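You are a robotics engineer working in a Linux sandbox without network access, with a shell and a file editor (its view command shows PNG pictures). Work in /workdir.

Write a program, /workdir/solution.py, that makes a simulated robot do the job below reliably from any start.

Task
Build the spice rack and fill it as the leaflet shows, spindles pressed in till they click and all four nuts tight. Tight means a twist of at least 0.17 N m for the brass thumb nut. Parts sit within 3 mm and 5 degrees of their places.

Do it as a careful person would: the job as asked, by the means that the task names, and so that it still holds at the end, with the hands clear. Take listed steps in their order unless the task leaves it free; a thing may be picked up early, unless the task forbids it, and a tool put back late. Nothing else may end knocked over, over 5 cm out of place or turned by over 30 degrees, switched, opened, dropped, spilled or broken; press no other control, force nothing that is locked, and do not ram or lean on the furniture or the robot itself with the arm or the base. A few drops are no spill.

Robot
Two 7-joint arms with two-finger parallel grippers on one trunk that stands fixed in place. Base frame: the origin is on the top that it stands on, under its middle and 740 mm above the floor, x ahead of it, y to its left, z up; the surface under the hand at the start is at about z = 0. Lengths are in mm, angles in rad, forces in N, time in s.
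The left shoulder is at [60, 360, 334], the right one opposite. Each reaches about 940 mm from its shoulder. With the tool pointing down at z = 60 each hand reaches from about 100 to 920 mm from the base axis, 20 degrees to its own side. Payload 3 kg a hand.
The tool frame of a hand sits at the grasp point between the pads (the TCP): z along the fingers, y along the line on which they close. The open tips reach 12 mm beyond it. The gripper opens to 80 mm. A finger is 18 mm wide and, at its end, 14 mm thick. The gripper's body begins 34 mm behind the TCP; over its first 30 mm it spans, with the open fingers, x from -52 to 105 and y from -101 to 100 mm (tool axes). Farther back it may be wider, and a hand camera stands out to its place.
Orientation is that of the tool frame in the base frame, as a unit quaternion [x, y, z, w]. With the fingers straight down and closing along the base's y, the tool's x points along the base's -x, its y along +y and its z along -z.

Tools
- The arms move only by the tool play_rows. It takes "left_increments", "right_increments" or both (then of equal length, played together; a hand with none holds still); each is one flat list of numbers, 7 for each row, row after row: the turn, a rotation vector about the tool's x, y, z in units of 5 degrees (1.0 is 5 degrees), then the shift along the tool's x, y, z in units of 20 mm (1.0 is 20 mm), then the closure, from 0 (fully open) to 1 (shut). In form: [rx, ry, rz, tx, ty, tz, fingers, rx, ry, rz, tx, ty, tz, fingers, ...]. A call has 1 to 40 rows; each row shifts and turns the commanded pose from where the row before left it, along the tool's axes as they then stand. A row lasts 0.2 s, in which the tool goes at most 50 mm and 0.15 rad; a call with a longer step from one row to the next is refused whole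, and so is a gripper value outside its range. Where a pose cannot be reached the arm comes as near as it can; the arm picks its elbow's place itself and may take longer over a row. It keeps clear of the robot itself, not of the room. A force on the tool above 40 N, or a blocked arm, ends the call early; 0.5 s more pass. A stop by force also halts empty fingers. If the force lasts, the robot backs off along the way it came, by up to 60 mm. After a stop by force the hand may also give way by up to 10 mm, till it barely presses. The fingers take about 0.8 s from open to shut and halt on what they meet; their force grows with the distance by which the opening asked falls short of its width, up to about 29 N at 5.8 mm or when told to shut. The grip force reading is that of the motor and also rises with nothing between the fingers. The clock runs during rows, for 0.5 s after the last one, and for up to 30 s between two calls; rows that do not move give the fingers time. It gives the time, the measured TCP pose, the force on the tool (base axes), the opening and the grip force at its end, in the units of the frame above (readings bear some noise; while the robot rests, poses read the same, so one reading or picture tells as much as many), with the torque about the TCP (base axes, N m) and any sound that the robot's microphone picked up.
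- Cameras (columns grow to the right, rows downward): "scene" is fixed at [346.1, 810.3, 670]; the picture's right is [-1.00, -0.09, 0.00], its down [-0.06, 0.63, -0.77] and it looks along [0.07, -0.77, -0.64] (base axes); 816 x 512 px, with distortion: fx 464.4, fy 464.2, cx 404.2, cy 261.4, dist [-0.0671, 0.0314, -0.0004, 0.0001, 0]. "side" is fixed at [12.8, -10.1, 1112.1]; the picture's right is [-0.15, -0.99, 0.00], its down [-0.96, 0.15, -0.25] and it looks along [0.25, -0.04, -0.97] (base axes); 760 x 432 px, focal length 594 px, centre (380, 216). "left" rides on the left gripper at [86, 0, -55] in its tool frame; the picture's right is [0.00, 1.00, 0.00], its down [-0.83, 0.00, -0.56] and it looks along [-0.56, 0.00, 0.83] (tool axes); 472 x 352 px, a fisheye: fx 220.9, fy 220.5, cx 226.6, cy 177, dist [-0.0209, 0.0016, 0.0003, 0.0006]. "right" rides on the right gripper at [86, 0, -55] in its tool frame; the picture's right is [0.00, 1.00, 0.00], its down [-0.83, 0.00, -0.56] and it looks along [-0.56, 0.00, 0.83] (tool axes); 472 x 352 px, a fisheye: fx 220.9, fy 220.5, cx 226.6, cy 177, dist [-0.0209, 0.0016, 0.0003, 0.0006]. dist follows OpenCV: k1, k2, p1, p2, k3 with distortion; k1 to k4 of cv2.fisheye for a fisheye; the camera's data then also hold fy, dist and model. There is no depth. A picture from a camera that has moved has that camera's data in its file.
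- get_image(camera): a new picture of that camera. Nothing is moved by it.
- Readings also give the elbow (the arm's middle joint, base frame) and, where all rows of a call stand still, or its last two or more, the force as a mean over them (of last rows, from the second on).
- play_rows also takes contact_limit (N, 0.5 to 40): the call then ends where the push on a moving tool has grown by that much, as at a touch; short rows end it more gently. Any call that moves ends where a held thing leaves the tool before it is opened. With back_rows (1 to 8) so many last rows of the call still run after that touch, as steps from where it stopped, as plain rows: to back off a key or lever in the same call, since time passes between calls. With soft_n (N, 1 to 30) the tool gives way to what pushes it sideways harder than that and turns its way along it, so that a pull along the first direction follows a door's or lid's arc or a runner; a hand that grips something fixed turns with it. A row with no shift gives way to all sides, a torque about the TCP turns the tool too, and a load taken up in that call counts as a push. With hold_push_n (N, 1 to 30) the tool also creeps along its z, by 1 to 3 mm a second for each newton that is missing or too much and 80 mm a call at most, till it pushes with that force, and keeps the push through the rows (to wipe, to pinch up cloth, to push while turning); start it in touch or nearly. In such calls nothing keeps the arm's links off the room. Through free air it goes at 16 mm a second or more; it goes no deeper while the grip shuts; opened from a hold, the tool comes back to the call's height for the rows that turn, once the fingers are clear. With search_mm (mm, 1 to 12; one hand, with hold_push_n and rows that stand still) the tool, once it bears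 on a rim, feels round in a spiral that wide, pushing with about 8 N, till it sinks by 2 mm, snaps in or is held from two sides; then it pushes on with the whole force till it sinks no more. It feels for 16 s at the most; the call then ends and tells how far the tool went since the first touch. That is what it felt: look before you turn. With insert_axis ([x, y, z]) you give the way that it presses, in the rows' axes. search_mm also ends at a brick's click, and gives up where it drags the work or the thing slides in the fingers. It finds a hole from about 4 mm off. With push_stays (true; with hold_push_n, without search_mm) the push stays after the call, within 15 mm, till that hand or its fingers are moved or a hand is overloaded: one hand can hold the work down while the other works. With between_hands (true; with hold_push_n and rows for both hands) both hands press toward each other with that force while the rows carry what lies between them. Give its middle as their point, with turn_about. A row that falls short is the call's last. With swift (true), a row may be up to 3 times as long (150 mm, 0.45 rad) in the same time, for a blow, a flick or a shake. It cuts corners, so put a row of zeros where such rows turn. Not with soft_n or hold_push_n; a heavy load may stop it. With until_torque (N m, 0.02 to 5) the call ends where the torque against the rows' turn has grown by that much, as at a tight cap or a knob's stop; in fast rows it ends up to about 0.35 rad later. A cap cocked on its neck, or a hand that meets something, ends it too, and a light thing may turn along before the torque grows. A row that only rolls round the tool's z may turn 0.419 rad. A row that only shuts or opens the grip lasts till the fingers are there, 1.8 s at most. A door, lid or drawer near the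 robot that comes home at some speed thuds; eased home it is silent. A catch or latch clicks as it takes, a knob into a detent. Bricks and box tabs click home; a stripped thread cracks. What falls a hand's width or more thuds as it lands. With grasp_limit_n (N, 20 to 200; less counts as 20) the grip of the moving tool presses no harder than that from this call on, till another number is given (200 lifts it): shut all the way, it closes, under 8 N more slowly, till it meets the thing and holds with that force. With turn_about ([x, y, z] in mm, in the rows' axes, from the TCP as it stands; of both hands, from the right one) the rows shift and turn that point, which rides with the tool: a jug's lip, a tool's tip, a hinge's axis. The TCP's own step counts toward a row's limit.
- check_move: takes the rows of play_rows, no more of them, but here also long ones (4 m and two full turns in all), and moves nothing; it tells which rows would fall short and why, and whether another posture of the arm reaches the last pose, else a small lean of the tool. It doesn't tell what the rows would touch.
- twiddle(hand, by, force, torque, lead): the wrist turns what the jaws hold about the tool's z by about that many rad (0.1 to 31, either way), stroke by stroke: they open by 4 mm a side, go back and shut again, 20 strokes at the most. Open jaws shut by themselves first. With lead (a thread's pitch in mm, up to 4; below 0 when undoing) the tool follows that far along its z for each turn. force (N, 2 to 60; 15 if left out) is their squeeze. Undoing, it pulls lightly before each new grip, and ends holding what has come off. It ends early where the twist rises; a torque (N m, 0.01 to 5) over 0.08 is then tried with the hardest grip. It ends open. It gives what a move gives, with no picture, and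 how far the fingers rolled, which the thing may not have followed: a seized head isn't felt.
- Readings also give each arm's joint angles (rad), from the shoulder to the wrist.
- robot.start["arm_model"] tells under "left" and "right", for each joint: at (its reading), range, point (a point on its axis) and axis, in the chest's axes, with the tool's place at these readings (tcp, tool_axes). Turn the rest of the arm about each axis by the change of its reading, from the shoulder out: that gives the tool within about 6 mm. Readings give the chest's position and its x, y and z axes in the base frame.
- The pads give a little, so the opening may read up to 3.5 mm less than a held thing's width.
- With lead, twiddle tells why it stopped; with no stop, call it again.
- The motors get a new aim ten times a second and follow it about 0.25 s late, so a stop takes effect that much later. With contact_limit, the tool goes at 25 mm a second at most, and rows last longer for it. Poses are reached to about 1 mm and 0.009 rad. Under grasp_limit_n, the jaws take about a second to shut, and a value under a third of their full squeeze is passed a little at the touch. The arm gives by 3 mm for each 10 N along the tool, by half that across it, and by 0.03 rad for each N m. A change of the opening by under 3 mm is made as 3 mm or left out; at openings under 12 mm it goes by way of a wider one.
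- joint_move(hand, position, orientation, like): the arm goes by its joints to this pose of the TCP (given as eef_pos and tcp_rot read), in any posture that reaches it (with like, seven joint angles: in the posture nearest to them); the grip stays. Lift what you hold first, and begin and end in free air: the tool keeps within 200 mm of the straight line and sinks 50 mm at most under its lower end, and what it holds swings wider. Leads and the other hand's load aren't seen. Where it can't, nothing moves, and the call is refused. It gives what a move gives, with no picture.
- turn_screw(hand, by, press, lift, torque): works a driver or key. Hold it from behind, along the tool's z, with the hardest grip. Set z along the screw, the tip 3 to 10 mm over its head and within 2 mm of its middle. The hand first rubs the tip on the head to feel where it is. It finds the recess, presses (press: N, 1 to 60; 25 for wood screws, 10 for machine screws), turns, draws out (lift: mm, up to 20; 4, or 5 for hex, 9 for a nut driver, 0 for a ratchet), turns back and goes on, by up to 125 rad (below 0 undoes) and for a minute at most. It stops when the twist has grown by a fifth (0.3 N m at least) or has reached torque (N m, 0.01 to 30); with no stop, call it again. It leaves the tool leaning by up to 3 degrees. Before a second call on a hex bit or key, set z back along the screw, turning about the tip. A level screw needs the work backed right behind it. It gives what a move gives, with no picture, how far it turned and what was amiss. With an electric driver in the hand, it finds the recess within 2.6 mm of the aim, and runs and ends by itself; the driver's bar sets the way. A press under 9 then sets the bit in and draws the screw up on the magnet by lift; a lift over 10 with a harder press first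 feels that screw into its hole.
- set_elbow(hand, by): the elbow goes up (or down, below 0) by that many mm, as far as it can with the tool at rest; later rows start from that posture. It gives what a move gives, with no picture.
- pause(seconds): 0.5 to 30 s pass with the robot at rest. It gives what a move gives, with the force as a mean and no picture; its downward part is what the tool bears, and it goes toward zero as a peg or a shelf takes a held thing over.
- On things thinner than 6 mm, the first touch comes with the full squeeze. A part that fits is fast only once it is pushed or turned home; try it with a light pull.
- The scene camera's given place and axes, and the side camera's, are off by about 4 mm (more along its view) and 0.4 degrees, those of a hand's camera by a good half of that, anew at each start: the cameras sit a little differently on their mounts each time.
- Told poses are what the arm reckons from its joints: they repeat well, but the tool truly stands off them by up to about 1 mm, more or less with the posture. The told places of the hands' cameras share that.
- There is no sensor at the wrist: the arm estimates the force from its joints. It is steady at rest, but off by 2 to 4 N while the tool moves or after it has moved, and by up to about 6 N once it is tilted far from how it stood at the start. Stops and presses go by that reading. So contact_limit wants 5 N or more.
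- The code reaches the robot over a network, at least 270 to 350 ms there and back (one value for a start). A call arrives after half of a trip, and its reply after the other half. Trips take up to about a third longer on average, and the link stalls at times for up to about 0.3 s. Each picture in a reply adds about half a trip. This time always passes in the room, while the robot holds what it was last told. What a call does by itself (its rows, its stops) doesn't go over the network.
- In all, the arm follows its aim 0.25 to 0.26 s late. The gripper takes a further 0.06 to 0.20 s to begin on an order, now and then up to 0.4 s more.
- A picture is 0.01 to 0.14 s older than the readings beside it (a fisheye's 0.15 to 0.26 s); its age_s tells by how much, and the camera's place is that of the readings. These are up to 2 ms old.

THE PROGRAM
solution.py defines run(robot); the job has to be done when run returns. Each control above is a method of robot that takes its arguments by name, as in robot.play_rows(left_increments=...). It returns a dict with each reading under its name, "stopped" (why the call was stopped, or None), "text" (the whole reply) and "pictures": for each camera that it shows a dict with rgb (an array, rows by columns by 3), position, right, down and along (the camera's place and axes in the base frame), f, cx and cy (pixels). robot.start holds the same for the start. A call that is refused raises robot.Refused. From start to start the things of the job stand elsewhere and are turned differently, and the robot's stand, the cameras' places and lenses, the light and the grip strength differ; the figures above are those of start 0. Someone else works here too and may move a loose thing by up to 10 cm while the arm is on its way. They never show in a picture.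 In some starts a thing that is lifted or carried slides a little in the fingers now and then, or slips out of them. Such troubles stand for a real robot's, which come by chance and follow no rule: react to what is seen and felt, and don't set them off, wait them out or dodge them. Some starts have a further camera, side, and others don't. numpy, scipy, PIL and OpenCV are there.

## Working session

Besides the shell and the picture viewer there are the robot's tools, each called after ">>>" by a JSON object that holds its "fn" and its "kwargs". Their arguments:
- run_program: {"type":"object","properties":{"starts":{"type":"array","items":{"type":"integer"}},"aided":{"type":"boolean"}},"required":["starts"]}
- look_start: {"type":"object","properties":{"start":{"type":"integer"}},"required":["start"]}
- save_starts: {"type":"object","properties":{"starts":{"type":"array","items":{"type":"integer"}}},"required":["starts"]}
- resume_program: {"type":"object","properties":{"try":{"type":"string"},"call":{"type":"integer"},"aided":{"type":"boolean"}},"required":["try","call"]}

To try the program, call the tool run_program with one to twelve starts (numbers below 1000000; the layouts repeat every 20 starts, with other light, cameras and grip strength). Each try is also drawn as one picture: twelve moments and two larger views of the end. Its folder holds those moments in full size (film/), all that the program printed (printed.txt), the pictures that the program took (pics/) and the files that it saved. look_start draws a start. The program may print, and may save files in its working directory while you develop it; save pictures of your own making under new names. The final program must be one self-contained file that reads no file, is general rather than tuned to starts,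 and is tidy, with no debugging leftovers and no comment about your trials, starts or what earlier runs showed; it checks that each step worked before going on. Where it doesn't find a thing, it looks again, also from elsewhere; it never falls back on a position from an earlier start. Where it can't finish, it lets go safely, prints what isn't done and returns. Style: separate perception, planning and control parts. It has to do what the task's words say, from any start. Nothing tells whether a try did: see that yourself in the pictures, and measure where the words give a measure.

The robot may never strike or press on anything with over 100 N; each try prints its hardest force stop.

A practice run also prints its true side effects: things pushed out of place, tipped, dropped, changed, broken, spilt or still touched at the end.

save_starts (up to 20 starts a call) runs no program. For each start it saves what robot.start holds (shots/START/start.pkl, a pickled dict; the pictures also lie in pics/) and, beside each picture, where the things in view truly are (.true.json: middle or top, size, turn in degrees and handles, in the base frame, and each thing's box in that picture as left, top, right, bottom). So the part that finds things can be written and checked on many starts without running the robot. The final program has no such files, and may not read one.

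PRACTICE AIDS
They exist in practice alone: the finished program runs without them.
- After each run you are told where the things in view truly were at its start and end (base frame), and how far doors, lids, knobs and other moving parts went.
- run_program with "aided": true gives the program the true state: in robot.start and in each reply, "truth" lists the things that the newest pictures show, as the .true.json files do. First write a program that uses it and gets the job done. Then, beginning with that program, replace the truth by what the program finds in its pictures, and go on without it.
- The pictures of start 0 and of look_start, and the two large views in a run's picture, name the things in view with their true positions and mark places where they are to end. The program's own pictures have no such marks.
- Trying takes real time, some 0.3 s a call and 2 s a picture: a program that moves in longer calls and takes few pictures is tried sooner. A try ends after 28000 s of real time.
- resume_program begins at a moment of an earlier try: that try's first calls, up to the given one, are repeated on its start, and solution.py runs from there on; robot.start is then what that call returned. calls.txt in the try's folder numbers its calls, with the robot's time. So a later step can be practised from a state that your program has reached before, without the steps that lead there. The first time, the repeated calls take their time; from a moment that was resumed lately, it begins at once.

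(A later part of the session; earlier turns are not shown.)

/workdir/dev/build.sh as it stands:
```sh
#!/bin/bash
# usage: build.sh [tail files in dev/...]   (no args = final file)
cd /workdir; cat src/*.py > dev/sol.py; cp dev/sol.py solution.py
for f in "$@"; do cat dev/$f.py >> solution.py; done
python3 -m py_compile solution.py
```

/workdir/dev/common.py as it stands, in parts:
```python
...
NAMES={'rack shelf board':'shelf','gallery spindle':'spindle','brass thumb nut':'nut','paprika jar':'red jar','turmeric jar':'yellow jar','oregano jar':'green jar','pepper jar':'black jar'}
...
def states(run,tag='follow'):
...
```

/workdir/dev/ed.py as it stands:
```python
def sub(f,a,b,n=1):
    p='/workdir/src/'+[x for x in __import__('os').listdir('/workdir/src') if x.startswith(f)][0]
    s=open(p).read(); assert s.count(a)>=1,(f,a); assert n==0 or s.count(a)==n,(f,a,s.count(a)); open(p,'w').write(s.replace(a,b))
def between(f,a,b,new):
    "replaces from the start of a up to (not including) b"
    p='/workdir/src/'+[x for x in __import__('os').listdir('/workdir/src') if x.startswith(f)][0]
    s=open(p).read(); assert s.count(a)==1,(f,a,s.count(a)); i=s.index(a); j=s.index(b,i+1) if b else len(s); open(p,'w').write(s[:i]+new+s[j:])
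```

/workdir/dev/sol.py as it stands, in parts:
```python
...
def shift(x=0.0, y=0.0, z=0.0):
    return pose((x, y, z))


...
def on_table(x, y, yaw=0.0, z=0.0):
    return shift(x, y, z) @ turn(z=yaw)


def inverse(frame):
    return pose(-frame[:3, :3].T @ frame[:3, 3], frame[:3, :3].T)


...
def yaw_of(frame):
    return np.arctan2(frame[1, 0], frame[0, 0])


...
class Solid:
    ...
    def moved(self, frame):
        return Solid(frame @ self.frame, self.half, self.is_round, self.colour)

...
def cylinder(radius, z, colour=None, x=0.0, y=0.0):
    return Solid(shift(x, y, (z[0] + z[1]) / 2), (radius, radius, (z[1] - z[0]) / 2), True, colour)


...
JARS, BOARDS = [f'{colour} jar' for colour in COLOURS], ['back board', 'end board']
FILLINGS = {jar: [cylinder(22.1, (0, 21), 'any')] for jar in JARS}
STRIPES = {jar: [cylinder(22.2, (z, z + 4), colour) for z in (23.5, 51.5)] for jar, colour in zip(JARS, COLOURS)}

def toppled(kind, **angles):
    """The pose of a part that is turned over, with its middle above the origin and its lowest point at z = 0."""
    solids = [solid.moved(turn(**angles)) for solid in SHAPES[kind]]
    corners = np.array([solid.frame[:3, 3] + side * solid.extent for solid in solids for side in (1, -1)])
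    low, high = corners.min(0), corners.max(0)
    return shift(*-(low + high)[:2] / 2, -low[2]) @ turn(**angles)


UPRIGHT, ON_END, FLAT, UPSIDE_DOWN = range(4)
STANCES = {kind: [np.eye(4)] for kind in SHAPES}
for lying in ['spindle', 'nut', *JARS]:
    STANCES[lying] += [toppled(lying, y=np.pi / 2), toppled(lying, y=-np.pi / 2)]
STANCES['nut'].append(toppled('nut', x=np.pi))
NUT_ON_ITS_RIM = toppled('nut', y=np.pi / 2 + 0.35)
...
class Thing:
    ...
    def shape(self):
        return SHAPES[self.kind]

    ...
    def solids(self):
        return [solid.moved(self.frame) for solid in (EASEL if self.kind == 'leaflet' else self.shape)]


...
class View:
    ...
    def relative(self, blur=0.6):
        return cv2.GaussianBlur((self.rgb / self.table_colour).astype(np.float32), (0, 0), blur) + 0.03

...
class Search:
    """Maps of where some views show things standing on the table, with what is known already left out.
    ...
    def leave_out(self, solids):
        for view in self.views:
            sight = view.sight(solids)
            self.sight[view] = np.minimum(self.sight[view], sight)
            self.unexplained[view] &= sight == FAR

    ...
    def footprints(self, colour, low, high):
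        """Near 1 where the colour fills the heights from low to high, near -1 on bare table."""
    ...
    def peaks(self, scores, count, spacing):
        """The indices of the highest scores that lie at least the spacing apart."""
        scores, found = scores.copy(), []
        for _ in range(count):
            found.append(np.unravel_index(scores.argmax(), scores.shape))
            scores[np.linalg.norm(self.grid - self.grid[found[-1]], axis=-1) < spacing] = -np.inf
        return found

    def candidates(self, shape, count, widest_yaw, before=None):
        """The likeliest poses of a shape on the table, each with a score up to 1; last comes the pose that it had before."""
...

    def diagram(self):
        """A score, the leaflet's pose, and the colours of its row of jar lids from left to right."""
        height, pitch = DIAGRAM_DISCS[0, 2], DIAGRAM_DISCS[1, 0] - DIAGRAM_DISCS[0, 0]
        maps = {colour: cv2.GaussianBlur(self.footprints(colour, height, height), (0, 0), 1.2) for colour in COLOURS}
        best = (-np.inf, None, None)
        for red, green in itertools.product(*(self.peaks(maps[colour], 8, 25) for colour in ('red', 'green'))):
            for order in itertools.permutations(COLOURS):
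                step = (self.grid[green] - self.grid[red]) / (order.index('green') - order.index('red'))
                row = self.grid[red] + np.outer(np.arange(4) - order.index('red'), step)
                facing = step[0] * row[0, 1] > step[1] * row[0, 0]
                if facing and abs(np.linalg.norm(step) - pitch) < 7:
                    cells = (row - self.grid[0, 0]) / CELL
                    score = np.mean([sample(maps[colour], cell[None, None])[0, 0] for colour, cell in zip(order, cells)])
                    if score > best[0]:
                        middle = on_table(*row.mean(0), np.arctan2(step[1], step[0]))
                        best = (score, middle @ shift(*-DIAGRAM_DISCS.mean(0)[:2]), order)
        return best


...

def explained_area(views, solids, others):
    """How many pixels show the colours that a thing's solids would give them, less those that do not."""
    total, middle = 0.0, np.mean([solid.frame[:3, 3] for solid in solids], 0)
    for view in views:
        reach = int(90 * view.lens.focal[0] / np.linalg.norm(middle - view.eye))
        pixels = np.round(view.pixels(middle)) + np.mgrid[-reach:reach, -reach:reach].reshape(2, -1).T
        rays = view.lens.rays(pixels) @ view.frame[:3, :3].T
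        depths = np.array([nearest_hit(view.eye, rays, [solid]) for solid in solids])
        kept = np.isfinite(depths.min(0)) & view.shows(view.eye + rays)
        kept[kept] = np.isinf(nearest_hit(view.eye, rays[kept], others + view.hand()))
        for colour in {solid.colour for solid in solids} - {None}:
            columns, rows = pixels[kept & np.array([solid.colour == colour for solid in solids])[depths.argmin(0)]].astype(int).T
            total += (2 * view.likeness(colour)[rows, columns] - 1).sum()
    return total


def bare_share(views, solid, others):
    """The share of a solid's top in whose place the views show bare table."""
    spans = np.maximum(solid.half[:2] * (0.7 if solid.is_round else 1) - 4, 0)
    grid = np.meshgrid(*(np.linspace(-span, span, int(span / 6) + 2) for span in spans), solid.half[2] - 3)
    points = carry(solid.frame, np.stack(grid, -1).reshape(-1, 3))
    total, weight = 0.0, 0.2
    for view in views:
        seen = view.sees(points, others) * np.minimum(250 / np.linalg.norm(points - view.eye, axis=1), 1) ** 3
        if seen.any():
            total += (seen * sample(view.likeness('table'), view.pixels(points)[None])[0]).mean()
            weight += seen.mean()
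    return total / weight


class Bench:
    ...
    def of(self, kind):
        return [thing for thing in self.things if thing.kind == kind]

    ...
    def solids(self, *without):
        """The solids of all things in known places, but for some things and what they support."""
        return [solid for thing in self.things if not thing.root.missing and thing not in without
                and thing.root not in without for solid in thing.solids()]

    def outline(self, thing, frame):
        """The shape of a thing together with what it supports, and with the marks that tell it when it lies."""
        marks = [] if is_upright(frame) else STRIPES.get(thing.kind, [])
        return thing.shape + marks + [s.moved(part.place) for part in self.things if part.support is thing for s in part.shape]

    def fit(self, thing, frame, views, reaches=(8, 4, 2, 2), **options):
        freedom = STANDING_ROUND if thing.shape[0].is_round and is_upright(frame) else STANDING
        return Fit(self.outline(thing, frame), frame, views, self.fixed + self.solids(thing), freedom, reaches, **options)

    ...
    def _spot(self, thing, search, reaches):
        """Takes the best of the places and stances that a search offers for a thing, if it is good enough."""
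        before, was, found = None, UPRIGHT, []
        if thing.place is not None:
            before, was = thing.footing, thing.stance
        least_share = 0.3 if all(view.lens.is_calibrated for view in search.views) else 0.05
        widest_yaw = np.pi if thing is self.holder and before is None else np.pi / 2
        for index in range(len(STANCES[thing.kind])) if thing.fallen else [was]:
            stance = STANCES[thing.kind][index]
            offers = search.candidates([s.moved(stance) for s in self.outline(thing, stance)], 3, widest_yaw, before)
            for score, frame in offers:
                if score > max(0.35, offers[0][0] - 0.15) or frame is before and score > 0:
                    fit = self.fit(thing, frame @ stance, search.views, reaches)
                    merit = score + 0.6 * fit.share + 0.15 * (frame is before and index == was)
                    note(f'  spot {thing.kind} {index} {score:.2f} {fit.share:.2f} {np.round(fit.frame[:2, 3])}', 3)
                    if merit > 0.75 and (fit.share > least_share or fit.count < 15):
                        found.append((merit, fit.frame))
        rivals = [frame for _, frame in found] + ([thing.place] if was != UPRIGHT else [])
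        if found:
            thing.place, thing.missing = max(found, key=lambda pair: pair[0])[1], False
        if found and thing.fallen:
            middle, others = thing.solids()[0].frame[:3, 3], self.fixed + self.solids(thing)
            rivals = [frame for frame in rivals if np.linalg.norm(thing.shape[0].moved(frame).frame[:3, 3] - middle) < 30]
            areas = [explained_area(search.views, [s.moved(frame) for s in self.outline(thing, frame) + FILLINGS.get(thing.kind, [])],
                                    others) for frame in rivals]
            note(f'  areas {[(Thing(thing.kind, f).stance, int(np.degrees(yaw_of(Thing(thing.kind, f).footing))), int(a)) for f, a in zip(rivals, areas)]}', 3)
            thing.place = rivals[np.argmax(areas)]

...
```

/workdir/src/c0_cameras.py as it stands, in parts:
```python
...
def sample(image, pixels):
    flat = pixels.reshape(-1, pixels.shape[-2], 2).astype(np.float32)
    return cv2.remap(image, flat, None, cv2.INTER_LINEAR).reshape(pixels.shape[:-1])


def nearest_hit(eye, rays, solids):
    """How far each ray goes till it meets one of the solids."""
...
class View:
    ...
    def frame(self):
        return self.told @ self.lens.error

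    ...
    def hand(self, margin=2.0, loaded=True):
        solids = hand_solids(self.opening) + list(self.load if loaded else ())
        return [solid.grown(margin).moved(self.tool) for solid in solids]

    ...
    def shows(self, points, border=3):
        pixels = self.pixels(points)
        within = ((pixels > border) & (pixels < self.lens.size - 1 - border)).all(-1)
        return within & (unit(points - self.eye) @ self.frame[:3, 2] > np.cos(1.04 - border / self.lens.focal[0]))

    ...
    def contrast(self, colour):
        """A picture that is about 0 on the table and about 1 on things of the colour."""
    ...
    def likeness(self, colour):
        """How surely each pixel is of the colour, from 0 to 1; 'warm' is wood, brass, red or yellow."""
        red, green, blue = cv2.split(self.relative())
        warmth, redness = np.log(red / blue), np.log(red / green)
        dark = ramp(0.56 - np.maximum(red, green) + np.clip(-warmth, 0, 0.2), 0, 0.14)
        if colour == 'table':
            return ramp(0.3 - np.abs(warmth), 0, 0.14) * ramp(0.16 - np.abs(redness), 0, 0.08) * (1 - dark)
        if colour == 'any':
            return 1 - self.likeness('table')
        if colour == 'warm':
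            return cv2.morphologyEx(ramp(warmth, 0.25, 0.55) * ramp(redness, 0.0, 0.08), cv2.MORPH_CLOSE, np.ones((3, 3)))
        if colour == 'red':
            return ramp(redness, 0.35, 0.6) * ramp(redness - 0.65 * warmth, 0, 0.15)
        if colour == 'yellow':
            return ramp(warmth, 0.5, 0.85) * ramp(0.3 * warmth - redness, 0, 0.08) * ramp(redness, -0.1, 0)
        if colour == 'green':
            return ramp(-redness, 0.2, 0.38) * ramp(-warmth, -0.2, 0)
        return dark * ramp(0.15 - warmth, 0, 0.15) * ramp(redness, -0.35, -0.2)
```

View /workdir/dev/o.png

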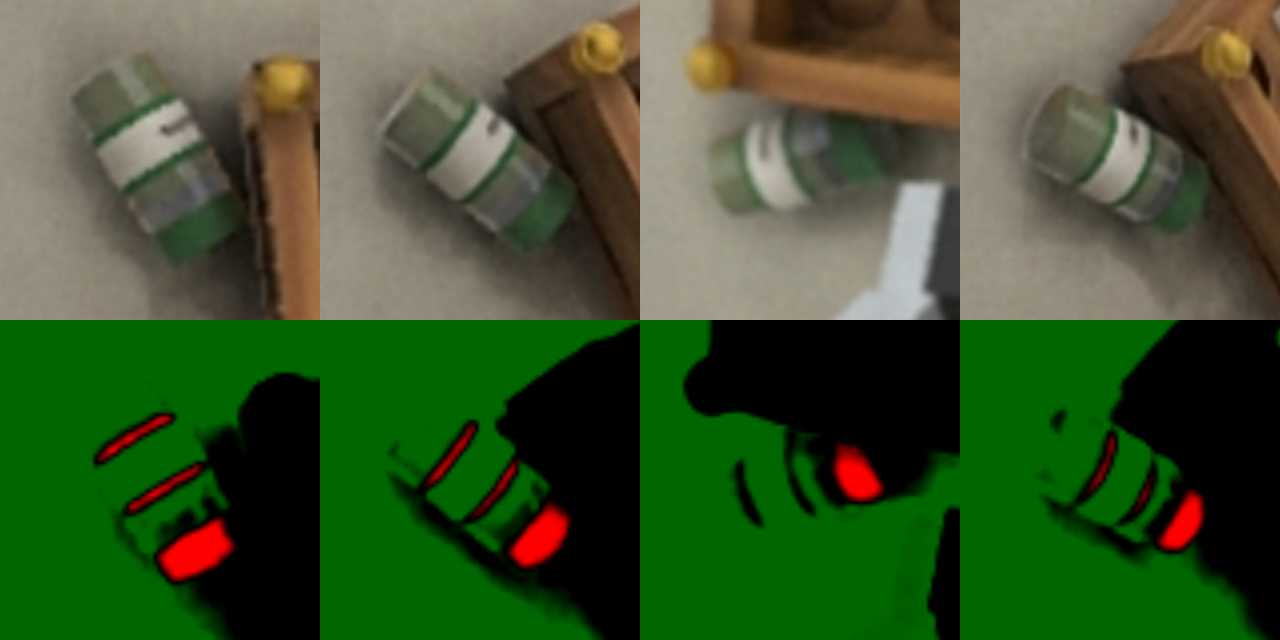

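```bash
cd /workdir/dev; cat > e2.py <<'E'
from ed import *
sub('b_', """FILLINGS = {jar: [cylinder(22.1, (0, 21), 'any')] for jar in JARS}\n""", "")
sub('c0', """        if colour == 'any':
            return 1 - self.likeness('table')
""", "")
sub('b_', """for lying in ['spindle', 'nut', *JARS]:
    STANCES[lying] += [toppled(lying, y=np.pi / 2), toppled(lying, y=-np.pi / 2)]
""", """for jar in JARS:
    STANCES[jar].append(toppled(jar, y=np.pi / 2))
for lying in ('spindle', 'nut'):
    STANCES[lying] += [toppled(lying, y=np.pi / 2), toppled(lying, y=-np.pi / 2)]
""")
between('c2', 'def explained_area', 'def bare_share', '''def explained_area(views, solids, others):
    """How many pixels show wood or brass where a thing's solids would show it, less those that do not."""
    total, middle = 0.0, np.mean([solid.frame[:3, 3] for solid in solids], 0)
    for view in views:
        reach = int(90 * view.lens.focal[0] / np.linalg.norm(middle - view.eye))
        pixels = np.round(view.pixels(middle)) + np.mgrid[-reach:reach, -reach:reach].reshape(2, -1).T
        rays = view.lens.rays(pixels) @ view.frame[:3, :3].T
        kept = np.isfinite(nearest_hit(view.eye, rays, solids)) & view.shows(view.eye + rays)
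        kept[kept] = np.isinf(nearest_hit(view.eye, rays[kept], others + view.hand()))
        columns, rows = pixels[kept].astype(int).T
        total += (2 * view.likeness('warm')[rows, columns] - 1).sum()
    return total


''')
sub('c2', """    def diagram(self):""", '''    def _jar_pattern(self, colour, frames):
        """How well a jar that lies at each of the frames would explain the colour of its lid and of its label's edges."""
        angles = np.linspace(-1.2, 1.2, 5)
        normals = np.column_stack([-np.cos(angles), np.sin(angles), 0 * angles])
        rings = 22 * normals + np.multiply.outer([79.5, 88.5, 25.5, 53.5, 31, 48], (0, 0, 1))[:, None]
        points = np.einsum('fij,raj->frai', frames[:, :3, :3], rings) + frames[:, None, None, :3, 3]
        normals = (normals @ frames[:, :3, :3].transpose(0, 2, 1))[:, None]
        total, weight = 0.0, 0.3
        for view in self.views:
            if view.shows(points[0, 0, 2], -30):
                ranges = np.linalg.norm(view.eye - points, axis=-1)
                pixels = view.pixels(points).reshape(len(frames), -1, 2)
                sight, lid, edges = (sample(image, pixels).reshape(ranges.shape) for image in (
                    self.sight[view], view.likeness(colour), np.clip(view.contrast(colour), 0, 1)))
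                seen = (sight > ranges) * (((view.eye - points) * normals).sum(-1) > 0.2 * ranges) * (300 / ranges) ** 3
                total = total + (seen * np.concatenate([lid[:, :2], edges[:, 2:]], 1)).sum(-1)
                weight = weight + seen.sum(-1)
        return np.broadcast_to(total / weight, (len(frames), 6)) @ (0.25, 0.25, 0.35, 0.35, -0.35, -0.35)

    def lying_jars(self, colour, count):
        """The likeliest footings of a jar that lies, each with a score up to about 1."""
        lids, offers = cv2.blur(self.footprints(colour, 26, 35), (3, 3)), []
        for peak in self.peaks(lids, count, 30):
            lid = on_table(*self.grid[peak])
            for step, yaws in ((4, np.arange(-24, 24) * np.pi / 24), (1.5, np.arange(-4, 5) * 0.025)):
                near = np.array([lid @ on_table(x * step, y * step, yaw) for x in range(-3, 4) for y in range(-3, 4) for yaw in yaws])
                scores = self._jar_pattern(colour, near @ shift(-38) @ STANCES[f'{colour} jar'][ON_END])
                lid = near[scores.argmax()]
            offers.append((scores.max(), lid @ shift(-38)))
        return sorted(offers, key=lambda offer: -offer[0])

    def diagram(self):''')
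sub('c2', """            offers = search.candidates([s.moved(stance) for s in self.outline(thing, stance)], 3, widest_yaw, before)
""", """            if thing.kind in JARS and index != UPRIGHT:
                offers = search.lying_jars(thing.shape[0].colour, 3)
            else:
                offers = search.candidates([s.moved(stance) for s in self.outline(thing, stance)], 3, widest_yaw, before)
""")
sub('c2', "if found and thing.fallen:", "if found and thing.fallen and thing.kind not in JARS:")
sub('c2', """[explained_area(search.views, [s.moved(frame) for s in self.outline(thing, frame) + FILLINGS.get(thing.kind, [])],
                                    others) for frame in rivals]""", "[explained_area(search.views, [s.moved(frame) for s in thing.shape], others) for frame in rivals]")
E
python3 e2.py; grep -n "def sample" -A8 ../src/*.py; sed -n 1,58p ../src/c0_cameras.py | grep -n "def pixels" -A14; ./build.sh devlog; V=1 python3 rf.py jar 029_start88 | cut -c1-200
```

```text
../src/c0_cameras.py:57:def sample(image, pixels):
../src/c0_cameras.py-58-    flat = pixels.reshape(-1, pixels.shape[-2], 2).astype(np.float32)
../src/c0_cameras.py-59-    return cv2.remap(image, flat, None, cv2.INTER_LINEAR).reshape(pixels.shape[:-1])
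../src/c0_cameras.py-60-
../src/c0_cameras.py-61-
../src/c0_cameras.py-62-def nearest_hit(eye, rays, solids):
../src/c0_cameras.py-63-    """How far each ray goes till it meets one of the solids."""
../src/c0_cameras.py-64-    depth = np.full(rays.shape[:-1], np.inf)
../src/c0_cameras.py-65-    for solid in solids:
40:    def pixels(self, points):
41-        radius = np.hypot(points[..., 0], points[..., 1]) + 1e-9
42-        angle = np.minimum(np.arctan2(radius, points[..., 2]), 1.6)
43-        return self.centre + self.focal * points[..., :2] * (angle * self.spread(angle) / radius)[..., None]
44-
45-    def rays(self, pixels):
46-        flat = (pixels - self.centre) / self.focal
47-        angle = radius = np.linalg.norm(flat, axis=-1, keepdims=True)
48-        for _ in range(4):
49-            angle = radius / self.spread(angle)
50-        return np.concatenate([unit(flat) * np.sin(angle), np.cos(angle)], -1)
51-
52-
53-def ramp(values, low, high):
54-    return np.clip((values - low) / (high - low), 0, 1)
start88 578 stock green jar MISSING; lying: {(397.0, -115.0, 22.0)} 2s 
  spot green jar 1 0.41 0.44 [ 362. -146.]
start88 618 stock green jar MISSING; lying: {(382.0, -108.0, 22.0)} 2s 
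  spot green jar 1 0.37 0.36 [ 364. -152.]
start88 652 stock green jar MISSING; lying: {(382.0, -108.0, 22.0)} 4s 
  spot green jar 1 0.38 0.24 [ 365. -153.]
start88 680 stock green jar MISSING; lying: {(382.0, -108.0, 22.0)} 2s 
  spot green jar 1 0.37 0.34 [ 364. -152.]
start88 588 follow green jar st 1 at [ 393. -111.] axis 41 err [-4.  4.] z22 tilt 90 yaw -46 0s 
  spot green jar 1 0.58 0.61 [ 358. -141.]
```

```bash
cd /workdir/dev; cat > t3.py <<'E'
from common import *
import sol,sys,inspect,textwrap
src=textwrap.dedent(inspect.getsource(sol.Search._jar_pattern)).replace('_jar_pattern','rings').split(' @ (0.25')[0]
exec(src,sol.__dict__)
for run in sys.argv[1:]:
  seen=set()
  for tag in('stock','follow'):
    for call,B,vs,t,A in states(run,tag):
        for x in {tuple(x['centre']):x for x in (vs[-1].truth or [])+sum((v.truth or [] for v in vs[-6:]),[]) if 'jar' in x['name'] and x['tilt']>60 and x['centre'][2]>0}.values():
            k=NAMES[x['name']]; j=(B.of(k) or [None])[0]
            if j is None or tag=='follow' and t is not j or (tag,k,tuple(np.round(np.array(x['centre'])/8))) in seen: continue
            seen.add((tag,k,tuple(np.round(np.array(x['centre'])/8))))
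            j.missing=True; c=np.array(x['centre'][:2])
            S=sol.Search(vs,B.fixed,*([[(m-150,m+150) for m in c]] if tag=='follow' else [])); S.leave_out(B.solids())
            O=S.lying_jars(k.split()[0],3); st=sol.STANCES[k][1]
            f=B.fit(j,O[0][1]@st,vs,(4,2,2))
            print(run[9:],call,tag[:2],k[:3],np.round([o[0] for o in O],2),'err',np.round(O[0][1][:2,3]-c),'yaw %.0f'%((np.degrees(sol.yaw_of(O[0][1]))-x['yaw'])%180-90),'fit',np.round((f.frame@sol.inverse(st))[:2,3]-c),'%.0f'%((np.degrees(sol.yaw_of(f.frame@sol.inverse(st)))-x['yaw'])%180-90),'%.2f'%f.share,np.round(sol.rings(S,k.split()[0],O[0][1][None]@st)[0],1))
E
(python3 t3.py 029_start88 029_start83 029_start80 029_start89 025_start16 025_start45 027_start51 > a.txt 2>&1 &  python3 t3.py 028_start55 028_start57 028_start58 028_start60 028_start71 $(cd ../runs; ls -d 027* | grep -v 51) > b.txt 2>&1; wait); cat a.txt b.txt | cut -c1-170
```

```text
88 578 st gre [0.41 0.   0.  ] err [-2.  1.] yaw 2 fit [-2.  1.] -1 0.44 [0.6 0.6 0.2 0.2 0.1 0. ]
88 618 st gre [0.37 0.   0.  ] err [ 1. -3.] yaw -2 fit [-2. -1.] 0 0.36 [0.6 0.5 0.2 0.2 0.1 0. ]
88 588 fo gre [0.59 0.01 0.  ] err [-3.  1.] yaw 1 fit [-4.  2.] -1 0.63 [0.7 0.7 0.4 0.3 0.  0. ]
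83 540 st gre [0.5 0.  0. ] err [-1. -0.] yaw 0 fit [ 0. -1.] -1 0.57 [0.8 0.8 0.2 0.2 0.1 0.1]
83 547 fo gre [0.75 0.   0.  ] err [-1. -0.] yaw 2 fit [-0. -0.] -1 0.65 [1.  1.  0.4 0.5 0.1 0. ]
80 576 st gre [0.45 0.11 0.09] err [-1.  2.] yaw 1 fit [-0. -0.] 1 0.49 [0.8 0.6 0.2 0.2 0.1 0.1]
80 583 fo gre [0.82 0.   0.  ] err [-1.  2.] yaw 4 fit [-1.  1.] 0 0.78 [1.  1.  0.5 0.6 0.1 0. ]
89 487 st yel [0.66 0.04 0.04] err [-0.  0.] yaw 2 fit [-1. -0.] 2 0.70 [0.8 0.7 0.6 0.6 0.2 0.2]
89 498 fo yel [1.01 0.47 0.13] err [-1.  0.] yaw 2 fit [-0.  0.] -1 0.80 [1.  1.  0.8 0.8 0.  0.2]
16 603 st bla [0.81 0.27 0.25] err [2. 0.] yaw 2 fit [-0.  1.] 1 0.61 [0.8 0.7 0.8 0.8 0.2 0.1]
45 402 st red [0.63 0.46 0.31] err [-1.  0.] yaw 0 fit [-0. -0.] 1 0.72 [0.9 0.7 0.5 0.4 0.1 0.1]
51 776 st yel [0.67 0.3  0.18] err [-4.  2.] yaw 0 fit [-2.  2.] -1 0.51 [0.8 0.9 0.6 0.5 0.2 0.2]
51 921 st gre [0.44 0.13 0.12] err [3. 1.] yaw 0 fit [ 1. -1.] 1 0.50 [0.7 0.6 0.2 0.2 0.1 0.1]
55 380 st bla [0.83 0.43 0.41] err [-2. -2.] yaw 1 fit [-1.  1.] 0 0.52 [0.9 0.8 0.7 0.7 0.2 0.1]
55 390 fo bla [1.15 0.31 0.27] err [1. 1.] yaw 1 fit [1. 1.] 0 0.65 [1.  1.  1.  0.9 0.  0. ]
55 405 fo bla [1.01 0.24 0.06] err [-2. -1.] yaw 0 fit [-2. -1.] -1 0.42 [0.9 0.8 0.8 0.9 0.1 0. ]
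57 631 st yel [0.8  0.7  0.27] err [-1.  1.] yaw 0 fit [-0. -0.] -1 0.81 [0.9 0.8 0.8 0.7 0.3 0.2]
57 639 fo yel [0.97 0.96 0.35] err [ 0. -0.] yaw -1 fit [-1.  1.] -1 0.71 [0.9 0.9 0.9 0.8 0.  0.2]
58 774 st yel [0.78 0.21 0.02] err [ 0. -1.] yaw -0 fit [ 1. -1.] -0 0.73 [0.9 0.8 0.7 0.7 0.2 0.2]
60 748 st yel [0.78 0.74 0.24] err [-1.  1.] yaw 0 fit [-3.  0.] -0 0.80 [0.9 0.9 0.7 0.7 0.2 0.2]
60 757 fo yel [0.97 0.38 0.25] err [-1.  0.] yaw 0 fit [-1. -0.] 1 0.68 [1.  0.8 0.8 0.8 0.1 0.1]
60 771 fo yel [1.02 0.28 0.27] err [ 1. -0.] yaw -0 fit [ 1. -1.] -1 0.79 [0.9 0.9 0.9 0.9 0.  0.1]
60 786 fo yel [1.11 0.93 0.3 ] err [1. 1.] yaw 0 fit [-0. -0.] -0 0.90 [1.  1.  0.9 0.9 0.  0.1]
60 805 fo yel [0.99 0.27 0.26] err [-1. -0.] yaw -1 fit [-2.  1.] -1 0.58 [1.  0.8 0.9 0.8 0.1 0.1]
60 818 fo yel [1.11 0.91 0.26] err [1. 1.] yaw -0 fit [ 0. -1.] -0 0.93 [1.  1.  0.9 0.9 0.1 0. ]
60 830 fo yel [1.03 0.24 0.21] err [ 0. -0.] yaw 1 fit [ 1. -1.] -0 0.74 [0.9 1.  0.9 0.9 0.1 0.1]
71 805 st yel [0.67 0.17 0.03] err [ 0. -3.] yaw 0 fit [-0. -0.] 0 0.82 [0.8 0.7 0.6 0.6 0.3 0.1]
71 814 fo yel [1.01 0.47 0.46] err [1. 0.] yaw -1 fit [ 1. -0.] 0 0.75 [0.9 0.9 0.8 0.9 0.1 0. ]
71 840 fo yel [1.01 0.55 0.42] err [1. 0.] yaw 1 fit [0. 1.] -0 0.80 [0.9 0.9 0.8 0.9 0.1 0. ]
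46 676 st yel [0.73 0.33 0.3 ] err [-0.  1.] yaw 1 fit [-1. -0.] 0 0.80 [0.8 0.7 0.7 0.7 0.3 0.1]
48 731 st yel [0.76 0.22 0.01] err [1. 1.] yaw 1 fit [1. 0.] 0 0.78 [0.9 0.8 0.7 0.7 0.2 0.2]
50 678 st yel [0.76 0.33 0.01] err [-1. -1.] yaw -1 fit [-1. -1.] -1 0.71 [0.9 0.8 0.7 0.7 0.2 0.2]
52 723 st yel [0.65 0.22 0.02] err [-0.  1.] yaw 0 fit [-0. -0.] -0 0.76 [0.7 0.7 0.7 0.6 0.3 0.2]
53 593 st yel [0.76 0.76 0.01] err [2. 2.] yaw 0 fit [0. 1.] 1 0.78 [0.8 0.8 0.7 0.7 0.2 0.2]
```

```bash
cd /workdir/dev; python3 - <<'E'
from ed import *
sub('c2',"np.clip(view.contrast(colour), 0, 1)))","1 - view.relative()[..., 2]))")
sub('c2',"(0.25, 0.25, 0.35, 0.35, -0.35, -0.35)","(0.35, 0.35, 0.4, 0.4, -0.4, -0.4)")
E
./build.sh devlog; (python3 t3.py 029_start88 029_start83 029_start80 029_start89 025_start16 025_start45 027_start51 > a.txt 2>&1 &  python3 t3.py 028_start55 028_start57 028_start58  028_start71 027_start53 > b.txt 2>&1; wait); cat a.txt b.txt | cut -c1-170
```

```text
88 578 st gre [0.63 0.21 0.2 ] err [-3.  1.] yaw 1 fit [-2.  1.] -1 0.43 0.6
88 618 st gre [0.65 0.22 0.21] err [ 0. -1.] yaw -5 fit [-2. -1.] -0 0.37 0.7
88 588 fo gre [0.97 0.1  0.01] err [-12.  41.] yaw -82 fit [-8. 44.] -87 0.29 1.0
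83 540 st gre [0.9  0.06 0.04] err [-2. -1.] yaw -2 fit [ 0. -1.] -1 0.58 0.9
83 547 fo gre [1.21 0.32 0.23] err [-2.  1.] yaw 2 fit [-0.  0.] -1 0.63 1.2
80 576 st gre [0.83 0.17 0.15] err [0. 1.] yaw 1 fit [-0. -0.] 1 0.49 0.8
80 583 fo gre [1.25 0.   0.  ] err [-1.  2.] yaw 4 fit [-1.  1.] 0 0.78 1.3
89 487 st yel [0.82 0.09 0.05] err [-0.  0.] yaw 2 fit [-1. -0.] 2 0.70 0.8
89 498 fo yel [1.21 0.53 0.26] err [-1.  0.] yaw 2 fit [-0.  0.] -1 0.80 1.2
16 603 st bla [0.94 0.34 0.34] err [2. 0.] yaw 2 fit [-0.  1.] 1 0.61 0.9
45 402 st red [0.93 0.65 0.34] err [-1.  0.] yaw 0 fit [-0. -0.] 1 0.72 0.9
51 776 st yel [0.85 0.55 0.23] err [-4.  2.] yaw 0 fit [-2.  2.] -1 0.51 0.8
51 921 st gre [0.81 0.2  0.19] err [2. 1.] yaw -1 fit [ 1. -1.] 1 0.50 0.8
55 380 st bla [0.96 0.56 0.52] err [-2. -2.] yaw 1 fit [-1.  1.] 0 0.52 1.0
55 390 fo bla [1.37 0.37 0.34] err [1. 0.] yaw -0 fit [1. 1.] 0 0.66 1.4
55 405 fo bla [1.17 0.26 0.13] err [-2. -1.] yaw 0 fit [-2. -1.] -1 0.42 1.2
57 631 st yel [0.98 0.85 0.27] err [-1.  1.] yaw 0 fit [-0. -0.] -1 0.81 1.0
57 639 fo yel [1.21 1.16 0.59] err [ 0. -0.] yaw -1 fit [-1.  1.] -1 0.71 1.2
58 774 st yel [0.96 0.18 0.08] err [ 0. -1.] yaw -0 fit [ 1. -1.] -0 0.73 1.0
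71 805 st yel [0.83 0.1  0.08] err [ 0. -3.] yaw 0 fit [-0. -0.] 0 0.82 0.8
71 814 fo yel [1.2  0.47 0.44] err [1. 0.] yaw -1 fit [ 1. -0.] 0 0.75 1.2
71 840 fo yel [1.21 0.51 0.49] err [1. 0.] yaw 1 fit [0. 1.] -0 0.80 1.2
53 593 st yel [0.94 0.94 0.06] err [2. 2.] yaw 0 fit [0. 1.] 1 0.78 0.9
```

```bash
cd /workdir/dev; python3 - <<'E'
from ed import *
between('c2','    def _jar_pattern','    def lying_jars','''    def _jar_pattern(self, colour, frames):
        """How plainly the views show a lying jar at each of the frames: its lid's colour, and its label's dark edges."""
        angles = np.linspace(-1.2, 1.2, 5)
        normals = np.column_stack([-np.cos(angles), np.sin(angles), 0 * angles])
        lid_edge_label = np.array([(79.5, 88.5), (25.5, 53.5), (31, 48)])
        rings = 22 * normals + np.multiply.outer(lid_edge_label, (0, 0, 1))[:, :, None]
        points = np.einsum('fij,kraj->kfrai', frames[:, :3, :3], rings) + frames[:, None, None, :3, 3]
        normals = (normals @ frames[:, :3, :3].transpose(0, 2, 1))[:, None]
        total, weight = np.zeros((2, len(frames), 2)), 0.3
        for view in self.views:
            if view.shows(points[0, 0, 0, 2], -30):
                ranges, pixels = np.linalg.norm(view.eye - points, axis=-1), view.pixels(points)
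                seen = (sample(self.sight[view], pixels) > ranges) & (((view.eye - points) * normals).sum(-1) > 0.2 * ranges)
                seen = np.array([seen[0], seen[1] & seen[2]]) * (300 / ranges[:2]) ** 3
                edge, label = sample(view.relative()[..., 2].copy(), pixels[1:])
                total += (seen * [sample(view.likeness(colour), pixels[0]), label - edge]).sum(-1)
                weight = weight + seen.sum(-1)
        return (0.7, 0.8) @ (total / weight).mean(-1)

''')
E
sed -i "s/^src=.*//; s/^exec(src.*//; s/,np.round(sol.rings.*/)/" t3.py
./build.sh devlog; (python3 t3.py 029_start88 029_start83 029_start80 029_start89 025_start16 025_start45 027_start51 > a.txt 2>&1 &  python3 t3.py 028_start55 028_start57 028_start58  028_start71 027_start53 > b.txt 2>&1; wait); cat a.txt b.txt | cut -c1-170
```

```text
88 578 st gre [0.63 0.11 0.1 ] err [-3.  1.] yaw 1 fit [-2.  1.] -1 0.43
88 618 st gre [0.65 0.13 0.06] err [ 0. -1.] yaw -5 fit [-2. -1.] -0 0.37
88 588 fo gre [0.76 0.05 0.01] err [-3.  1.] yaw 1 fit [-4.  2.] -1 0.63
83 540 st gre [0.9  0.06 0.04] err [-2. -1.] yaw -2 fit [ 0. -1.] -1 0.58
83 547 fo gre [1.21 0.16 0.12] err [-2.  1.] yaw 2 fit [-0.  0.] -1 0.63
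80 576 st gre [0.83 0.15 0.14] err [0. 1.] yaw 1 fit [-0. -0.] 1 0.49
80 583 fo gre [1.25 0.   0.  ] err [-1.  2.] yaw 4 fit [-1.  1.] 0 0.78
89 487 st yel [0.82 0.09 0.05] err [-0.  0.] yaw 2 fit [-1. -0.] 2 0.70
89 498 fo yel [1.22 0.53 0.22] err [-1. -0.] yaw 3 fit [-0.  0.] -1 0.81
16 603 st bla [0.94 0.34 0.32] err [2. 0.] yaw 2 fit [-0.  1.] 1 0.61
45 402 st red [0.93 0.65 0.34] err [-1.  0.] yaw 0 fit [-0. -0.] 1 0.72
51 776 st yel [0.85 0.24 0.18] err [-4.  2.] yaw 0 fit [-2.  2.] -1 0.51
51 921 st gre [0.82 0.19 0.18] err [2. 1.] yaw -1 fit [ 1. -1.] 1 0.50
55 380 st bla [0.96 0.56 0.48] err [-2. -2.] yaw 1 fit [-1.  1.] 0 0.52
55 390 fo bla [1.37 0.37 0.34] err [1. 0.] yaw -0 fit [1. 1.] 0 0.66
55 405 fo bla [1.17 0.26 0.13] err [-2. -1.] yaw 0 fit [-2. -1.] -1 0.42
57 631 st yel [0.98 0.85 0.27] err [-1.  0.] yaw 2 fit [-0. -0.] -1 0.82
57 639 fo yel [1.21 1.16 0.36] err [ 0. -0.] yaw -1 fit [-1.  1.] -1 0.71
58 774 st yel [0.96 0.18 0.04] err [ 0. -1.] yaw -0 fit [ 1. -1.] -0 0.73
71 805 st yel [0.84 0.1  0.04] err [ 0. -3.] yaw 0 fit [-0. -0.] 0 0.82
71 814 fo yel [1.21 0.47 0.44] err [1. 0.] yaw -1 fit [ 1. -0.] 0 0.75
71 840 fo yel [1.21 0.52 0.47] err [1. 0.] yaw 1 fit [0. 1.] -0 0.80
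53 593 st yel [0.93 0.93 0.06] err [2. 2.] yaw 0 fit [0. 1.] 1 0.78
```

```bash
cd /workdir/dev; python3 - <<'E'
from ed import *
sub('c2',"if merit > 0.75 and (fit.share > least_share or fit.count < 15):","if merit > 0.75 and (fit.share > least_share or fit.count < 15 or thing.kind in JARS and index != UPRIGHT):")
E
./build.sh devlog; (N=1 python3 rf.py jar 029_start88 029_start80 029_start90 028_start60 028_start56 027_start48 2>&1 | cut -c1-150) ; cd ..; grep -h " by \|hardship\|site" runs/029_start86/notes.txt | cut -c1-120; cat src/e_planning.py
```

```text
start88 578 stock green jar st 1 at [ 395. -114.] axis 43 err [-2.  1.] z22 tilt 90 yaw -46 2s 
start88 588 follow green jar st 1 at [ 393. -112.] axis 42 err [-4.  3.] z22 tilt 90 yaw -46 0s 
start80 430 stock yellow jar st 0 at [189. 155.] axis 0 err [ 1. -0.] z46 tilt 0 yaw 127 2s 
start80 440 follow yellow jar st 0 at [189. 154.] axis 0 err [ 1. -1.] z46 tilt 0 yaw 127 0s 
start80 583 follow green jar st 1 at [ 429. -466.] axis 38 err [-1.  1.] z22 tilt 90 yaw -52 0s 
start90 472 stock yellow jar st 0 at [363. 331.] axis 0 err [-1.  1.] z46 tilt 0 yaw -1 2s 
start90 483 follow yellow jar st 0 at [364. 331.] axis 0 err [-0.  1.] z46 tilt 0 yaw -1 0s 
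start60 679 stock red jar st 0 at [ 414. -361.] axis 0 err [-0. -1.] z46 tilt 0 yaw -13 2s 
start60 685 follow red jar st 0 at [ 413. -361.] axis 0 err [-1. -1.] z46 tilt 0 yaw -13 0s 
start60 757 follow yellow jar st 1 at [287. 137.] axis -8 err [-1. -0.] z22 tilt 90 yaw 81 0s 
start60 771 follow yellow jar st 1 at [292. 128.] axis -19 err [ 1. -1.] z22 tilt 90 yaw 72 0s 
start60 775 follow yellow jar st 1 at [292. 128.] axis -18 err [ 1. -1.] z22 tilt 90 yaw 72 0s 
start60 786 follow yellow jar st 1 at [294. 117.] axis -30 err [-0. -0.] z22 tilt 90 yaw 60 0s 
start60 791 follow yellow jar st 1 at [295. 117.] axis -30 err [1. 0.] z22 tilt 90 yaw 60 0s 
start60 805 follow yellow jar st 1 at [292. 115.] axis -30 err [-2.  1.] z22 tilt 90 yaw 61 0s 
start60 818 follow yellow jar st 1 at [292. 110.] axis -27 err [ 0. -1.] z22 tilt 90 yaw 63 0s 
start60 830 follow yellow jar st 1 at [295.  97.] axis -35 err [ 1. -1.] z22 tilt 90 yaw 55 0s 
start56 1060 stock yellow jar st 0 at [ 426. -189.] axis 0 err [-0.  0.] z46 tilt 0 yaw -91 2s 
start56 1572 follow yellow jar st 0 at [ 427. -189.] axis 0 err [ 1. -0.] z46 tilt 0 yaw -91 0s 
start56 1651 follow green jar st 0 at [ 290. -337.] axis 0 err [0. 0.] z46 tilt 0 yaw 46 0s 
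start56 1676 follow black jar st 0 at [180.  40.] axis 0 err [-0. -1.] z46 tilt 0 yaw 170 0s 
start48 665 stock red jar st 0 at [  97. -620.] axis 0 err [-0.  0.] z46 tilt 0 yaw 62 2s 
start48 670 follow red jar st 0 at [  97. -620.] axis 0 err [-0.  0.] z46 tilt 0 yaw 62 1s 
[52 100s] hardship 0.0
[52 100s] nut by left cost 0.1 stance 0 tilt 0.0>0.0 x 0 to [200. -40.]
[73 165s] back board by right cost 0.1 stance 0 tilt 0.0>0.0 x -28
[98 221s] spindle by left cost 0.1 stance 0 tilt 0.0>0.0 x 0
[125 278s] spindle by right cost 0.1 stance 0 tilt 0.0>0.0 x 0
[150 330s] spindle by right cost 0.1 stance 0 tilt 0.0>0.0 x 0
[172 376s] end board by right cost 2.5 stance 0 tilt 0.1>0.1 x -16
[195 424s] end board by right cost 2.9 stance 0 tilt 0.1>0.1 x -16
[219 476s] grooved rail by left cost 6.6 stance 0 tilt 0.8>0.8 x 85
[243 540s] bored rail by left cost 1.1 stance 0 tilt 0.0>0.0 x 0
[266 585s] nut by right cost 0.5 stance 0 tilt 0.0>0.0 x 0
[296 803s] nut by right cost 1.5 stance 0 tilt 0.0>0.0 x 0
[327 1028s] nut by left cost 2.4 stance 0 tilt 0.8>0.8 x 0 to [200.   0.]
[355 1092s] nut by right cost 0.2 stance 0 tilt 0.0>0.0 x 0


# ======================================================================================================
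# Planning: free space, postures and routes
# ======================================================================================================

POLE = [cylinder(52, (0, 70)), box((-130, 76), 60, (0, 140)),
        cylinder(26, (0, 1000)).moved(shift(z=120) @ turn(y=-0.23))]
WALL = box((725, 900), 4000, (-100, 2000))
FROM_ITSELF = {'link': 14.0, 'hand': 32.0, 'camera': 21.0, 'finger': 6.0}
FROM_POLE, FROM_OTHER_ARM, FROM_OTHER_COLUMN, TCP_FROM_COLUMNS = 6.0, 52.0, 42.0, 130.0


def gap_to_solids(centres, radii, solids):
    """The least gap between any solid and the spheres of each row."""
    gaps = np.full(len(centres), 200.0)
    low, high = centres.min((0, 1)), centres.max((0, 1))
    for solid in solids:
        middle = solid.frame[:3, 3]
        if np.linalg.norm(middle - np.clip(middle, low, high)) - np.linalg.norm(solid.half) < 60 + np.max(radii):
            gaps = np.minimum(gaps, (solid.distance(centres) - radii).min(1))
    return gaps


def gap_to_spheres(centres, radii, others, other_radii):
    squares = ((centres ** 2).sum(-1)[:, :, None] + (others ** 2).sum(-1)[:, None]
               - 2 * centres @ others.transpose(0, 2, 1))
    return (np.sqrt(np.maximum(squares, 0)) - radii[:, None] - other_radii).min((1, 2))


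def shortfall(value, least, ample):
    """Nothing for an ample value, rising to 1 at the least allowed, infinite below that."""
    return np.where(value < least, np.inf, np.clip((ample - value) / (ample - least), 0, 1) ** 2)


def joint_strain(chain, postures):
    """How near postures are to the joints' limits or to one that failed, and how far from a plain elbow-up one.

    Rows pull a wrist that is turned over back towards the plain posture, so such postures are the last resort.
    """
    strain = (shortfall(chain.slack(postures).min(-1), 0.06, 0.3) + shortfall(postures[..., 3], 0.62, 1.0)
              + 0.3 * np.abs(postures[..., [2, 4]]).sum(-1) + 4 * ramp(np.abs(postures[..., 4]), 1.3, 2.0))
    for failed in chain.failed:
        strain = strain + 1.5 * np.exp(-(posture_distance(postures, failed) / 0.45) ** 2)
    return np.where(np.isnan(strain), np.inf, strain)


def posture_distance(first, second):
    return np.linalg.norm((first - second) * (1, 1, 0.8, 0.8, 0.5, 0.5, 0.2), axis=-1)


class Space:
    """What one arm has to keep clear of: things, the table, itself and the other arm."""

    def __init__(self, chain, other, things, other_spheres=None):
        self.chain, self.things, self.other = chain, list(things), other_spheres
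        self.stands = chain.stand + other.stand
        self.column = [other.stand[1], cylinder(60, (274, 400), x=other.shoulder[0], y=other.shoulder[1])]
        self.axes = [Solid(stand[1].frame, stand[1].half * (0, 0, 1), True) for stand in (chain.stand, other.stand)]

    def hand_gaps(self, tools, hand):
        """Gap from the hand's body and fingers to the things, for tool poses alone."""
        centres = hand[:, :3] @ tools[:, :3, :3].transpose(0, 2, 1) + tools[:, None, :3, 3]
        body = hand[:, 2] < -30
        above = (centres[:, body, 2] - hand[body, 3]).min(1)
        return np.minimum(gap_to_solids(centres, hand[:, 3], self.things), above)

    def gaps(self, postures, hand):
        """Gaps of the hand to the room and of the links to the room, and the room to spare within the robot itself."""
        chain = self.chain
        links, tool = chain.spheres(postures, hand)
        radii, far = chain.body[:, 3], chain.links >= 2
        of_hand = np.minimum(gap_to_solids(tool, hand[:, 3], self.things + [WALL]), (tool[..., 2] - hand[:, 3]).min(1))
        of_links = np.minimum(gap_to_solids(links[:, far], radii[far], self.things + [WALL]),
                              (links[..., 2] - radii).min(1))
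        centres, order = np.concatenate([links, tool], 1), np.append(chain.links, np.full(len(hand), 6))
        margins = np.append(np.full(len(radii), FROM_ITSELF['link']),
                            np.select([hand[:, 2] > -30, hand[:, 0] > 40], [FROM_ITSELF['finger'], FROM_ITSELF['camera']],
                                      FROM_ITSELF['hand']))
        radii = np.append(radii, hand[:, 3])
        inner, far, outer = order <= 1, order >= 2, order >= 4
        spare = [gap_to_solids(centres[:, far], (radii + margins)[far], self.stands),
                 gap_to_solids(centres[:, far], radii[far] + FROM_POLE, POLE),
                 gap_to_solids(centres[:, far], radii[far] + FROM_OTHER_COLUMN, self.column),
                 gap_to_solids(chain.forward(postures)[:, None, :3, 3], TCP_FROM_COLUMNS, self.axes),
                 gap_to_spheres(centres[:, outer], (radii + margins)[outer], centres[:, inner], radii[inner])]
        if self.other is not None:
            spare.append(gap_to_spheres(centres, radii + FROM_OTHER_ARM, self.other[None, :, :3], self.other[:, 3]))
        return of_hand, of_links, np.min(spare, 0)

    def strain(self, postures, hand):
        """How awkward each posture is; infinite where it cannot be used."""
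        _, of_links, spare = self.gaps(postures, hand)
        return shortfall(of_links, 10, 40) + 2.5 * shortfall(spare, 0, 35) + joint_strain(self.chain, postures)

    def reach(self, strokes, hand):
        """For each stroke (tool poses that follow each other), the easiest postures and their strain."""
        strokes = np.asarray(strokes)
        choices = self.chain.postures_for(strokes[:, 0])
        least = joint_strain(self.chain, choices)
        order = np.argsort(least, 1)
        best = np.zeros(strokes.shape[:2] + (7,))
        strains = np.full(len(strokes), np.inf)
        for ranks in (order[:, :1], order[:, 1:5], order[:, 5:24]):
            which, column = np.nonzero(np.take_along_axis(least, ranks, 1) < strains[:, None] - 0.1)
            postures = choices[which, ranks[which, column]][:, None]
            strain = np.zeros(len(which))
            for index in range(strokes.shape[1]):
                if not len(which):
                    break
                solved, good = self.chain.solve(strokes[which, index], postures[:, -1], 10)
                good &= np.abs(solved - postures[:, -1]).max(1) < 1.0
                strain = np.maximum(strain, self.strain(solved, hand))
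                good &= strain < strains[which]
                postures = np.concatenate([postures, solved[:, None]], 1)[good]
                which, strain = which[good], strain[good]
            for row, found, value in zip(which, postures, strain):
                if value < strains[row]:
                    best[row], strains[row] = found[1:], value
        return best, strains

    def route(self, start, goal, hand, margins, random):
        """Postures that lead from the start to the goal by straight joint moves, or None.

        Away from the two ends the route keeps the margins, which stand for the three kinds of gaps.
        """
        ends = np.array([start, goal])
        at_ends = np.array(self.gaps(ends, hand)).T
        lean = max(np.arccos(-self.chain.forward(ends)[:, 2, 2].clip(-1, 1)).max() + 0.25, 0.9)

        def clear(postures):
            away = np.abs(postures[:, None] - ends).max(2)[:, :, None]
            needed = np.minimum((at_ends - 3 + np.multiply(margins, 2) * away).min(1), margins)
            upright = self.chain.forward(postures)[:, 2, 2] < -np.cos(lean)
            return (np.array(self.gaps(postures, hand)).T >= needed).all(1) & upright

        def free(first, second):
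            return clear(np.linspace(first, second, int(np.abs(second - first).max() / 0.04) + 2)).all()

        if free(start, goal):
            return [goal]
        stops = self._stops(ends, random)
        nodes = np.concatenate([ends, stops[clear(stops)]])
        lengths = posture_distance(nodes[:, None], nodes) + 0.3
        known = set()
        for _ in range(250):
            before = dijkstra(np.where(np.isfinite(lengths), lengths, 0), indices=1, return_predecessors=True)[1]
            path = [0]
            while path[-1] > 1 or len(path) == 1:
                path.append(before[path[-1]])
            if path[-1] < 0:
                return None
            for edge in zip(path, path[1:]):
                if edge not in known and not free(nodes[edge[0]], nodes[edge[1]]):
                    lengths[edge] = lengths[edge[::-1]] = np.inf
                    break
                known.add(edge)
            else:
                return list(nodes[path[1:]])
        return None

    def _stops(self, ends, random):
        """Postures to pass through: above both ends, above the way between them, and round about."""
        chain = self.chain
        shares = np.concatenate([np.repeat([0, 1], 14), random.uniform(0, 1, 24)])[:, None]
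        postures = ends[0] + shares * (ends[1] - ends[0])
        goals = chain.forward(postures)
        goals[:, 2, 3] += np.resize([40, 80, 130, 200, 260], len(goals))
        loose = np.arange(len(goals)) % 14 >= 4
        goals[loose, :2, 3] += random.normal(0, 80, (loose.sum(), 2))
        raised = chain.solve(goals, postures)[0]
        choices = chain.postures_for(goals)
        easy = np.nan_to_num(choices[np.arange(len(goals)), joint_strain(chain, choices).argmin(1)])
        scattered = raised + random.normal(0, 0.25, raised.shape)
        return np.clip(np.concatenate([raised, easy[::2], scattered[::2]]), chain.low + 0.1, chain.high - 0.1)


def resting_postures(chain):
    """High, folded postures in which an arm is out of the other's way."""
    outward = np.sign(chain.shoulder[1]) * chain.sense
    return np.array([[outward * bearing, -0.45, 0, 1.75, 0, 1.6, -0.8] for bearing in (0.6, 0.0, 1.1, 1.6, 2.2, -0.5)])
```

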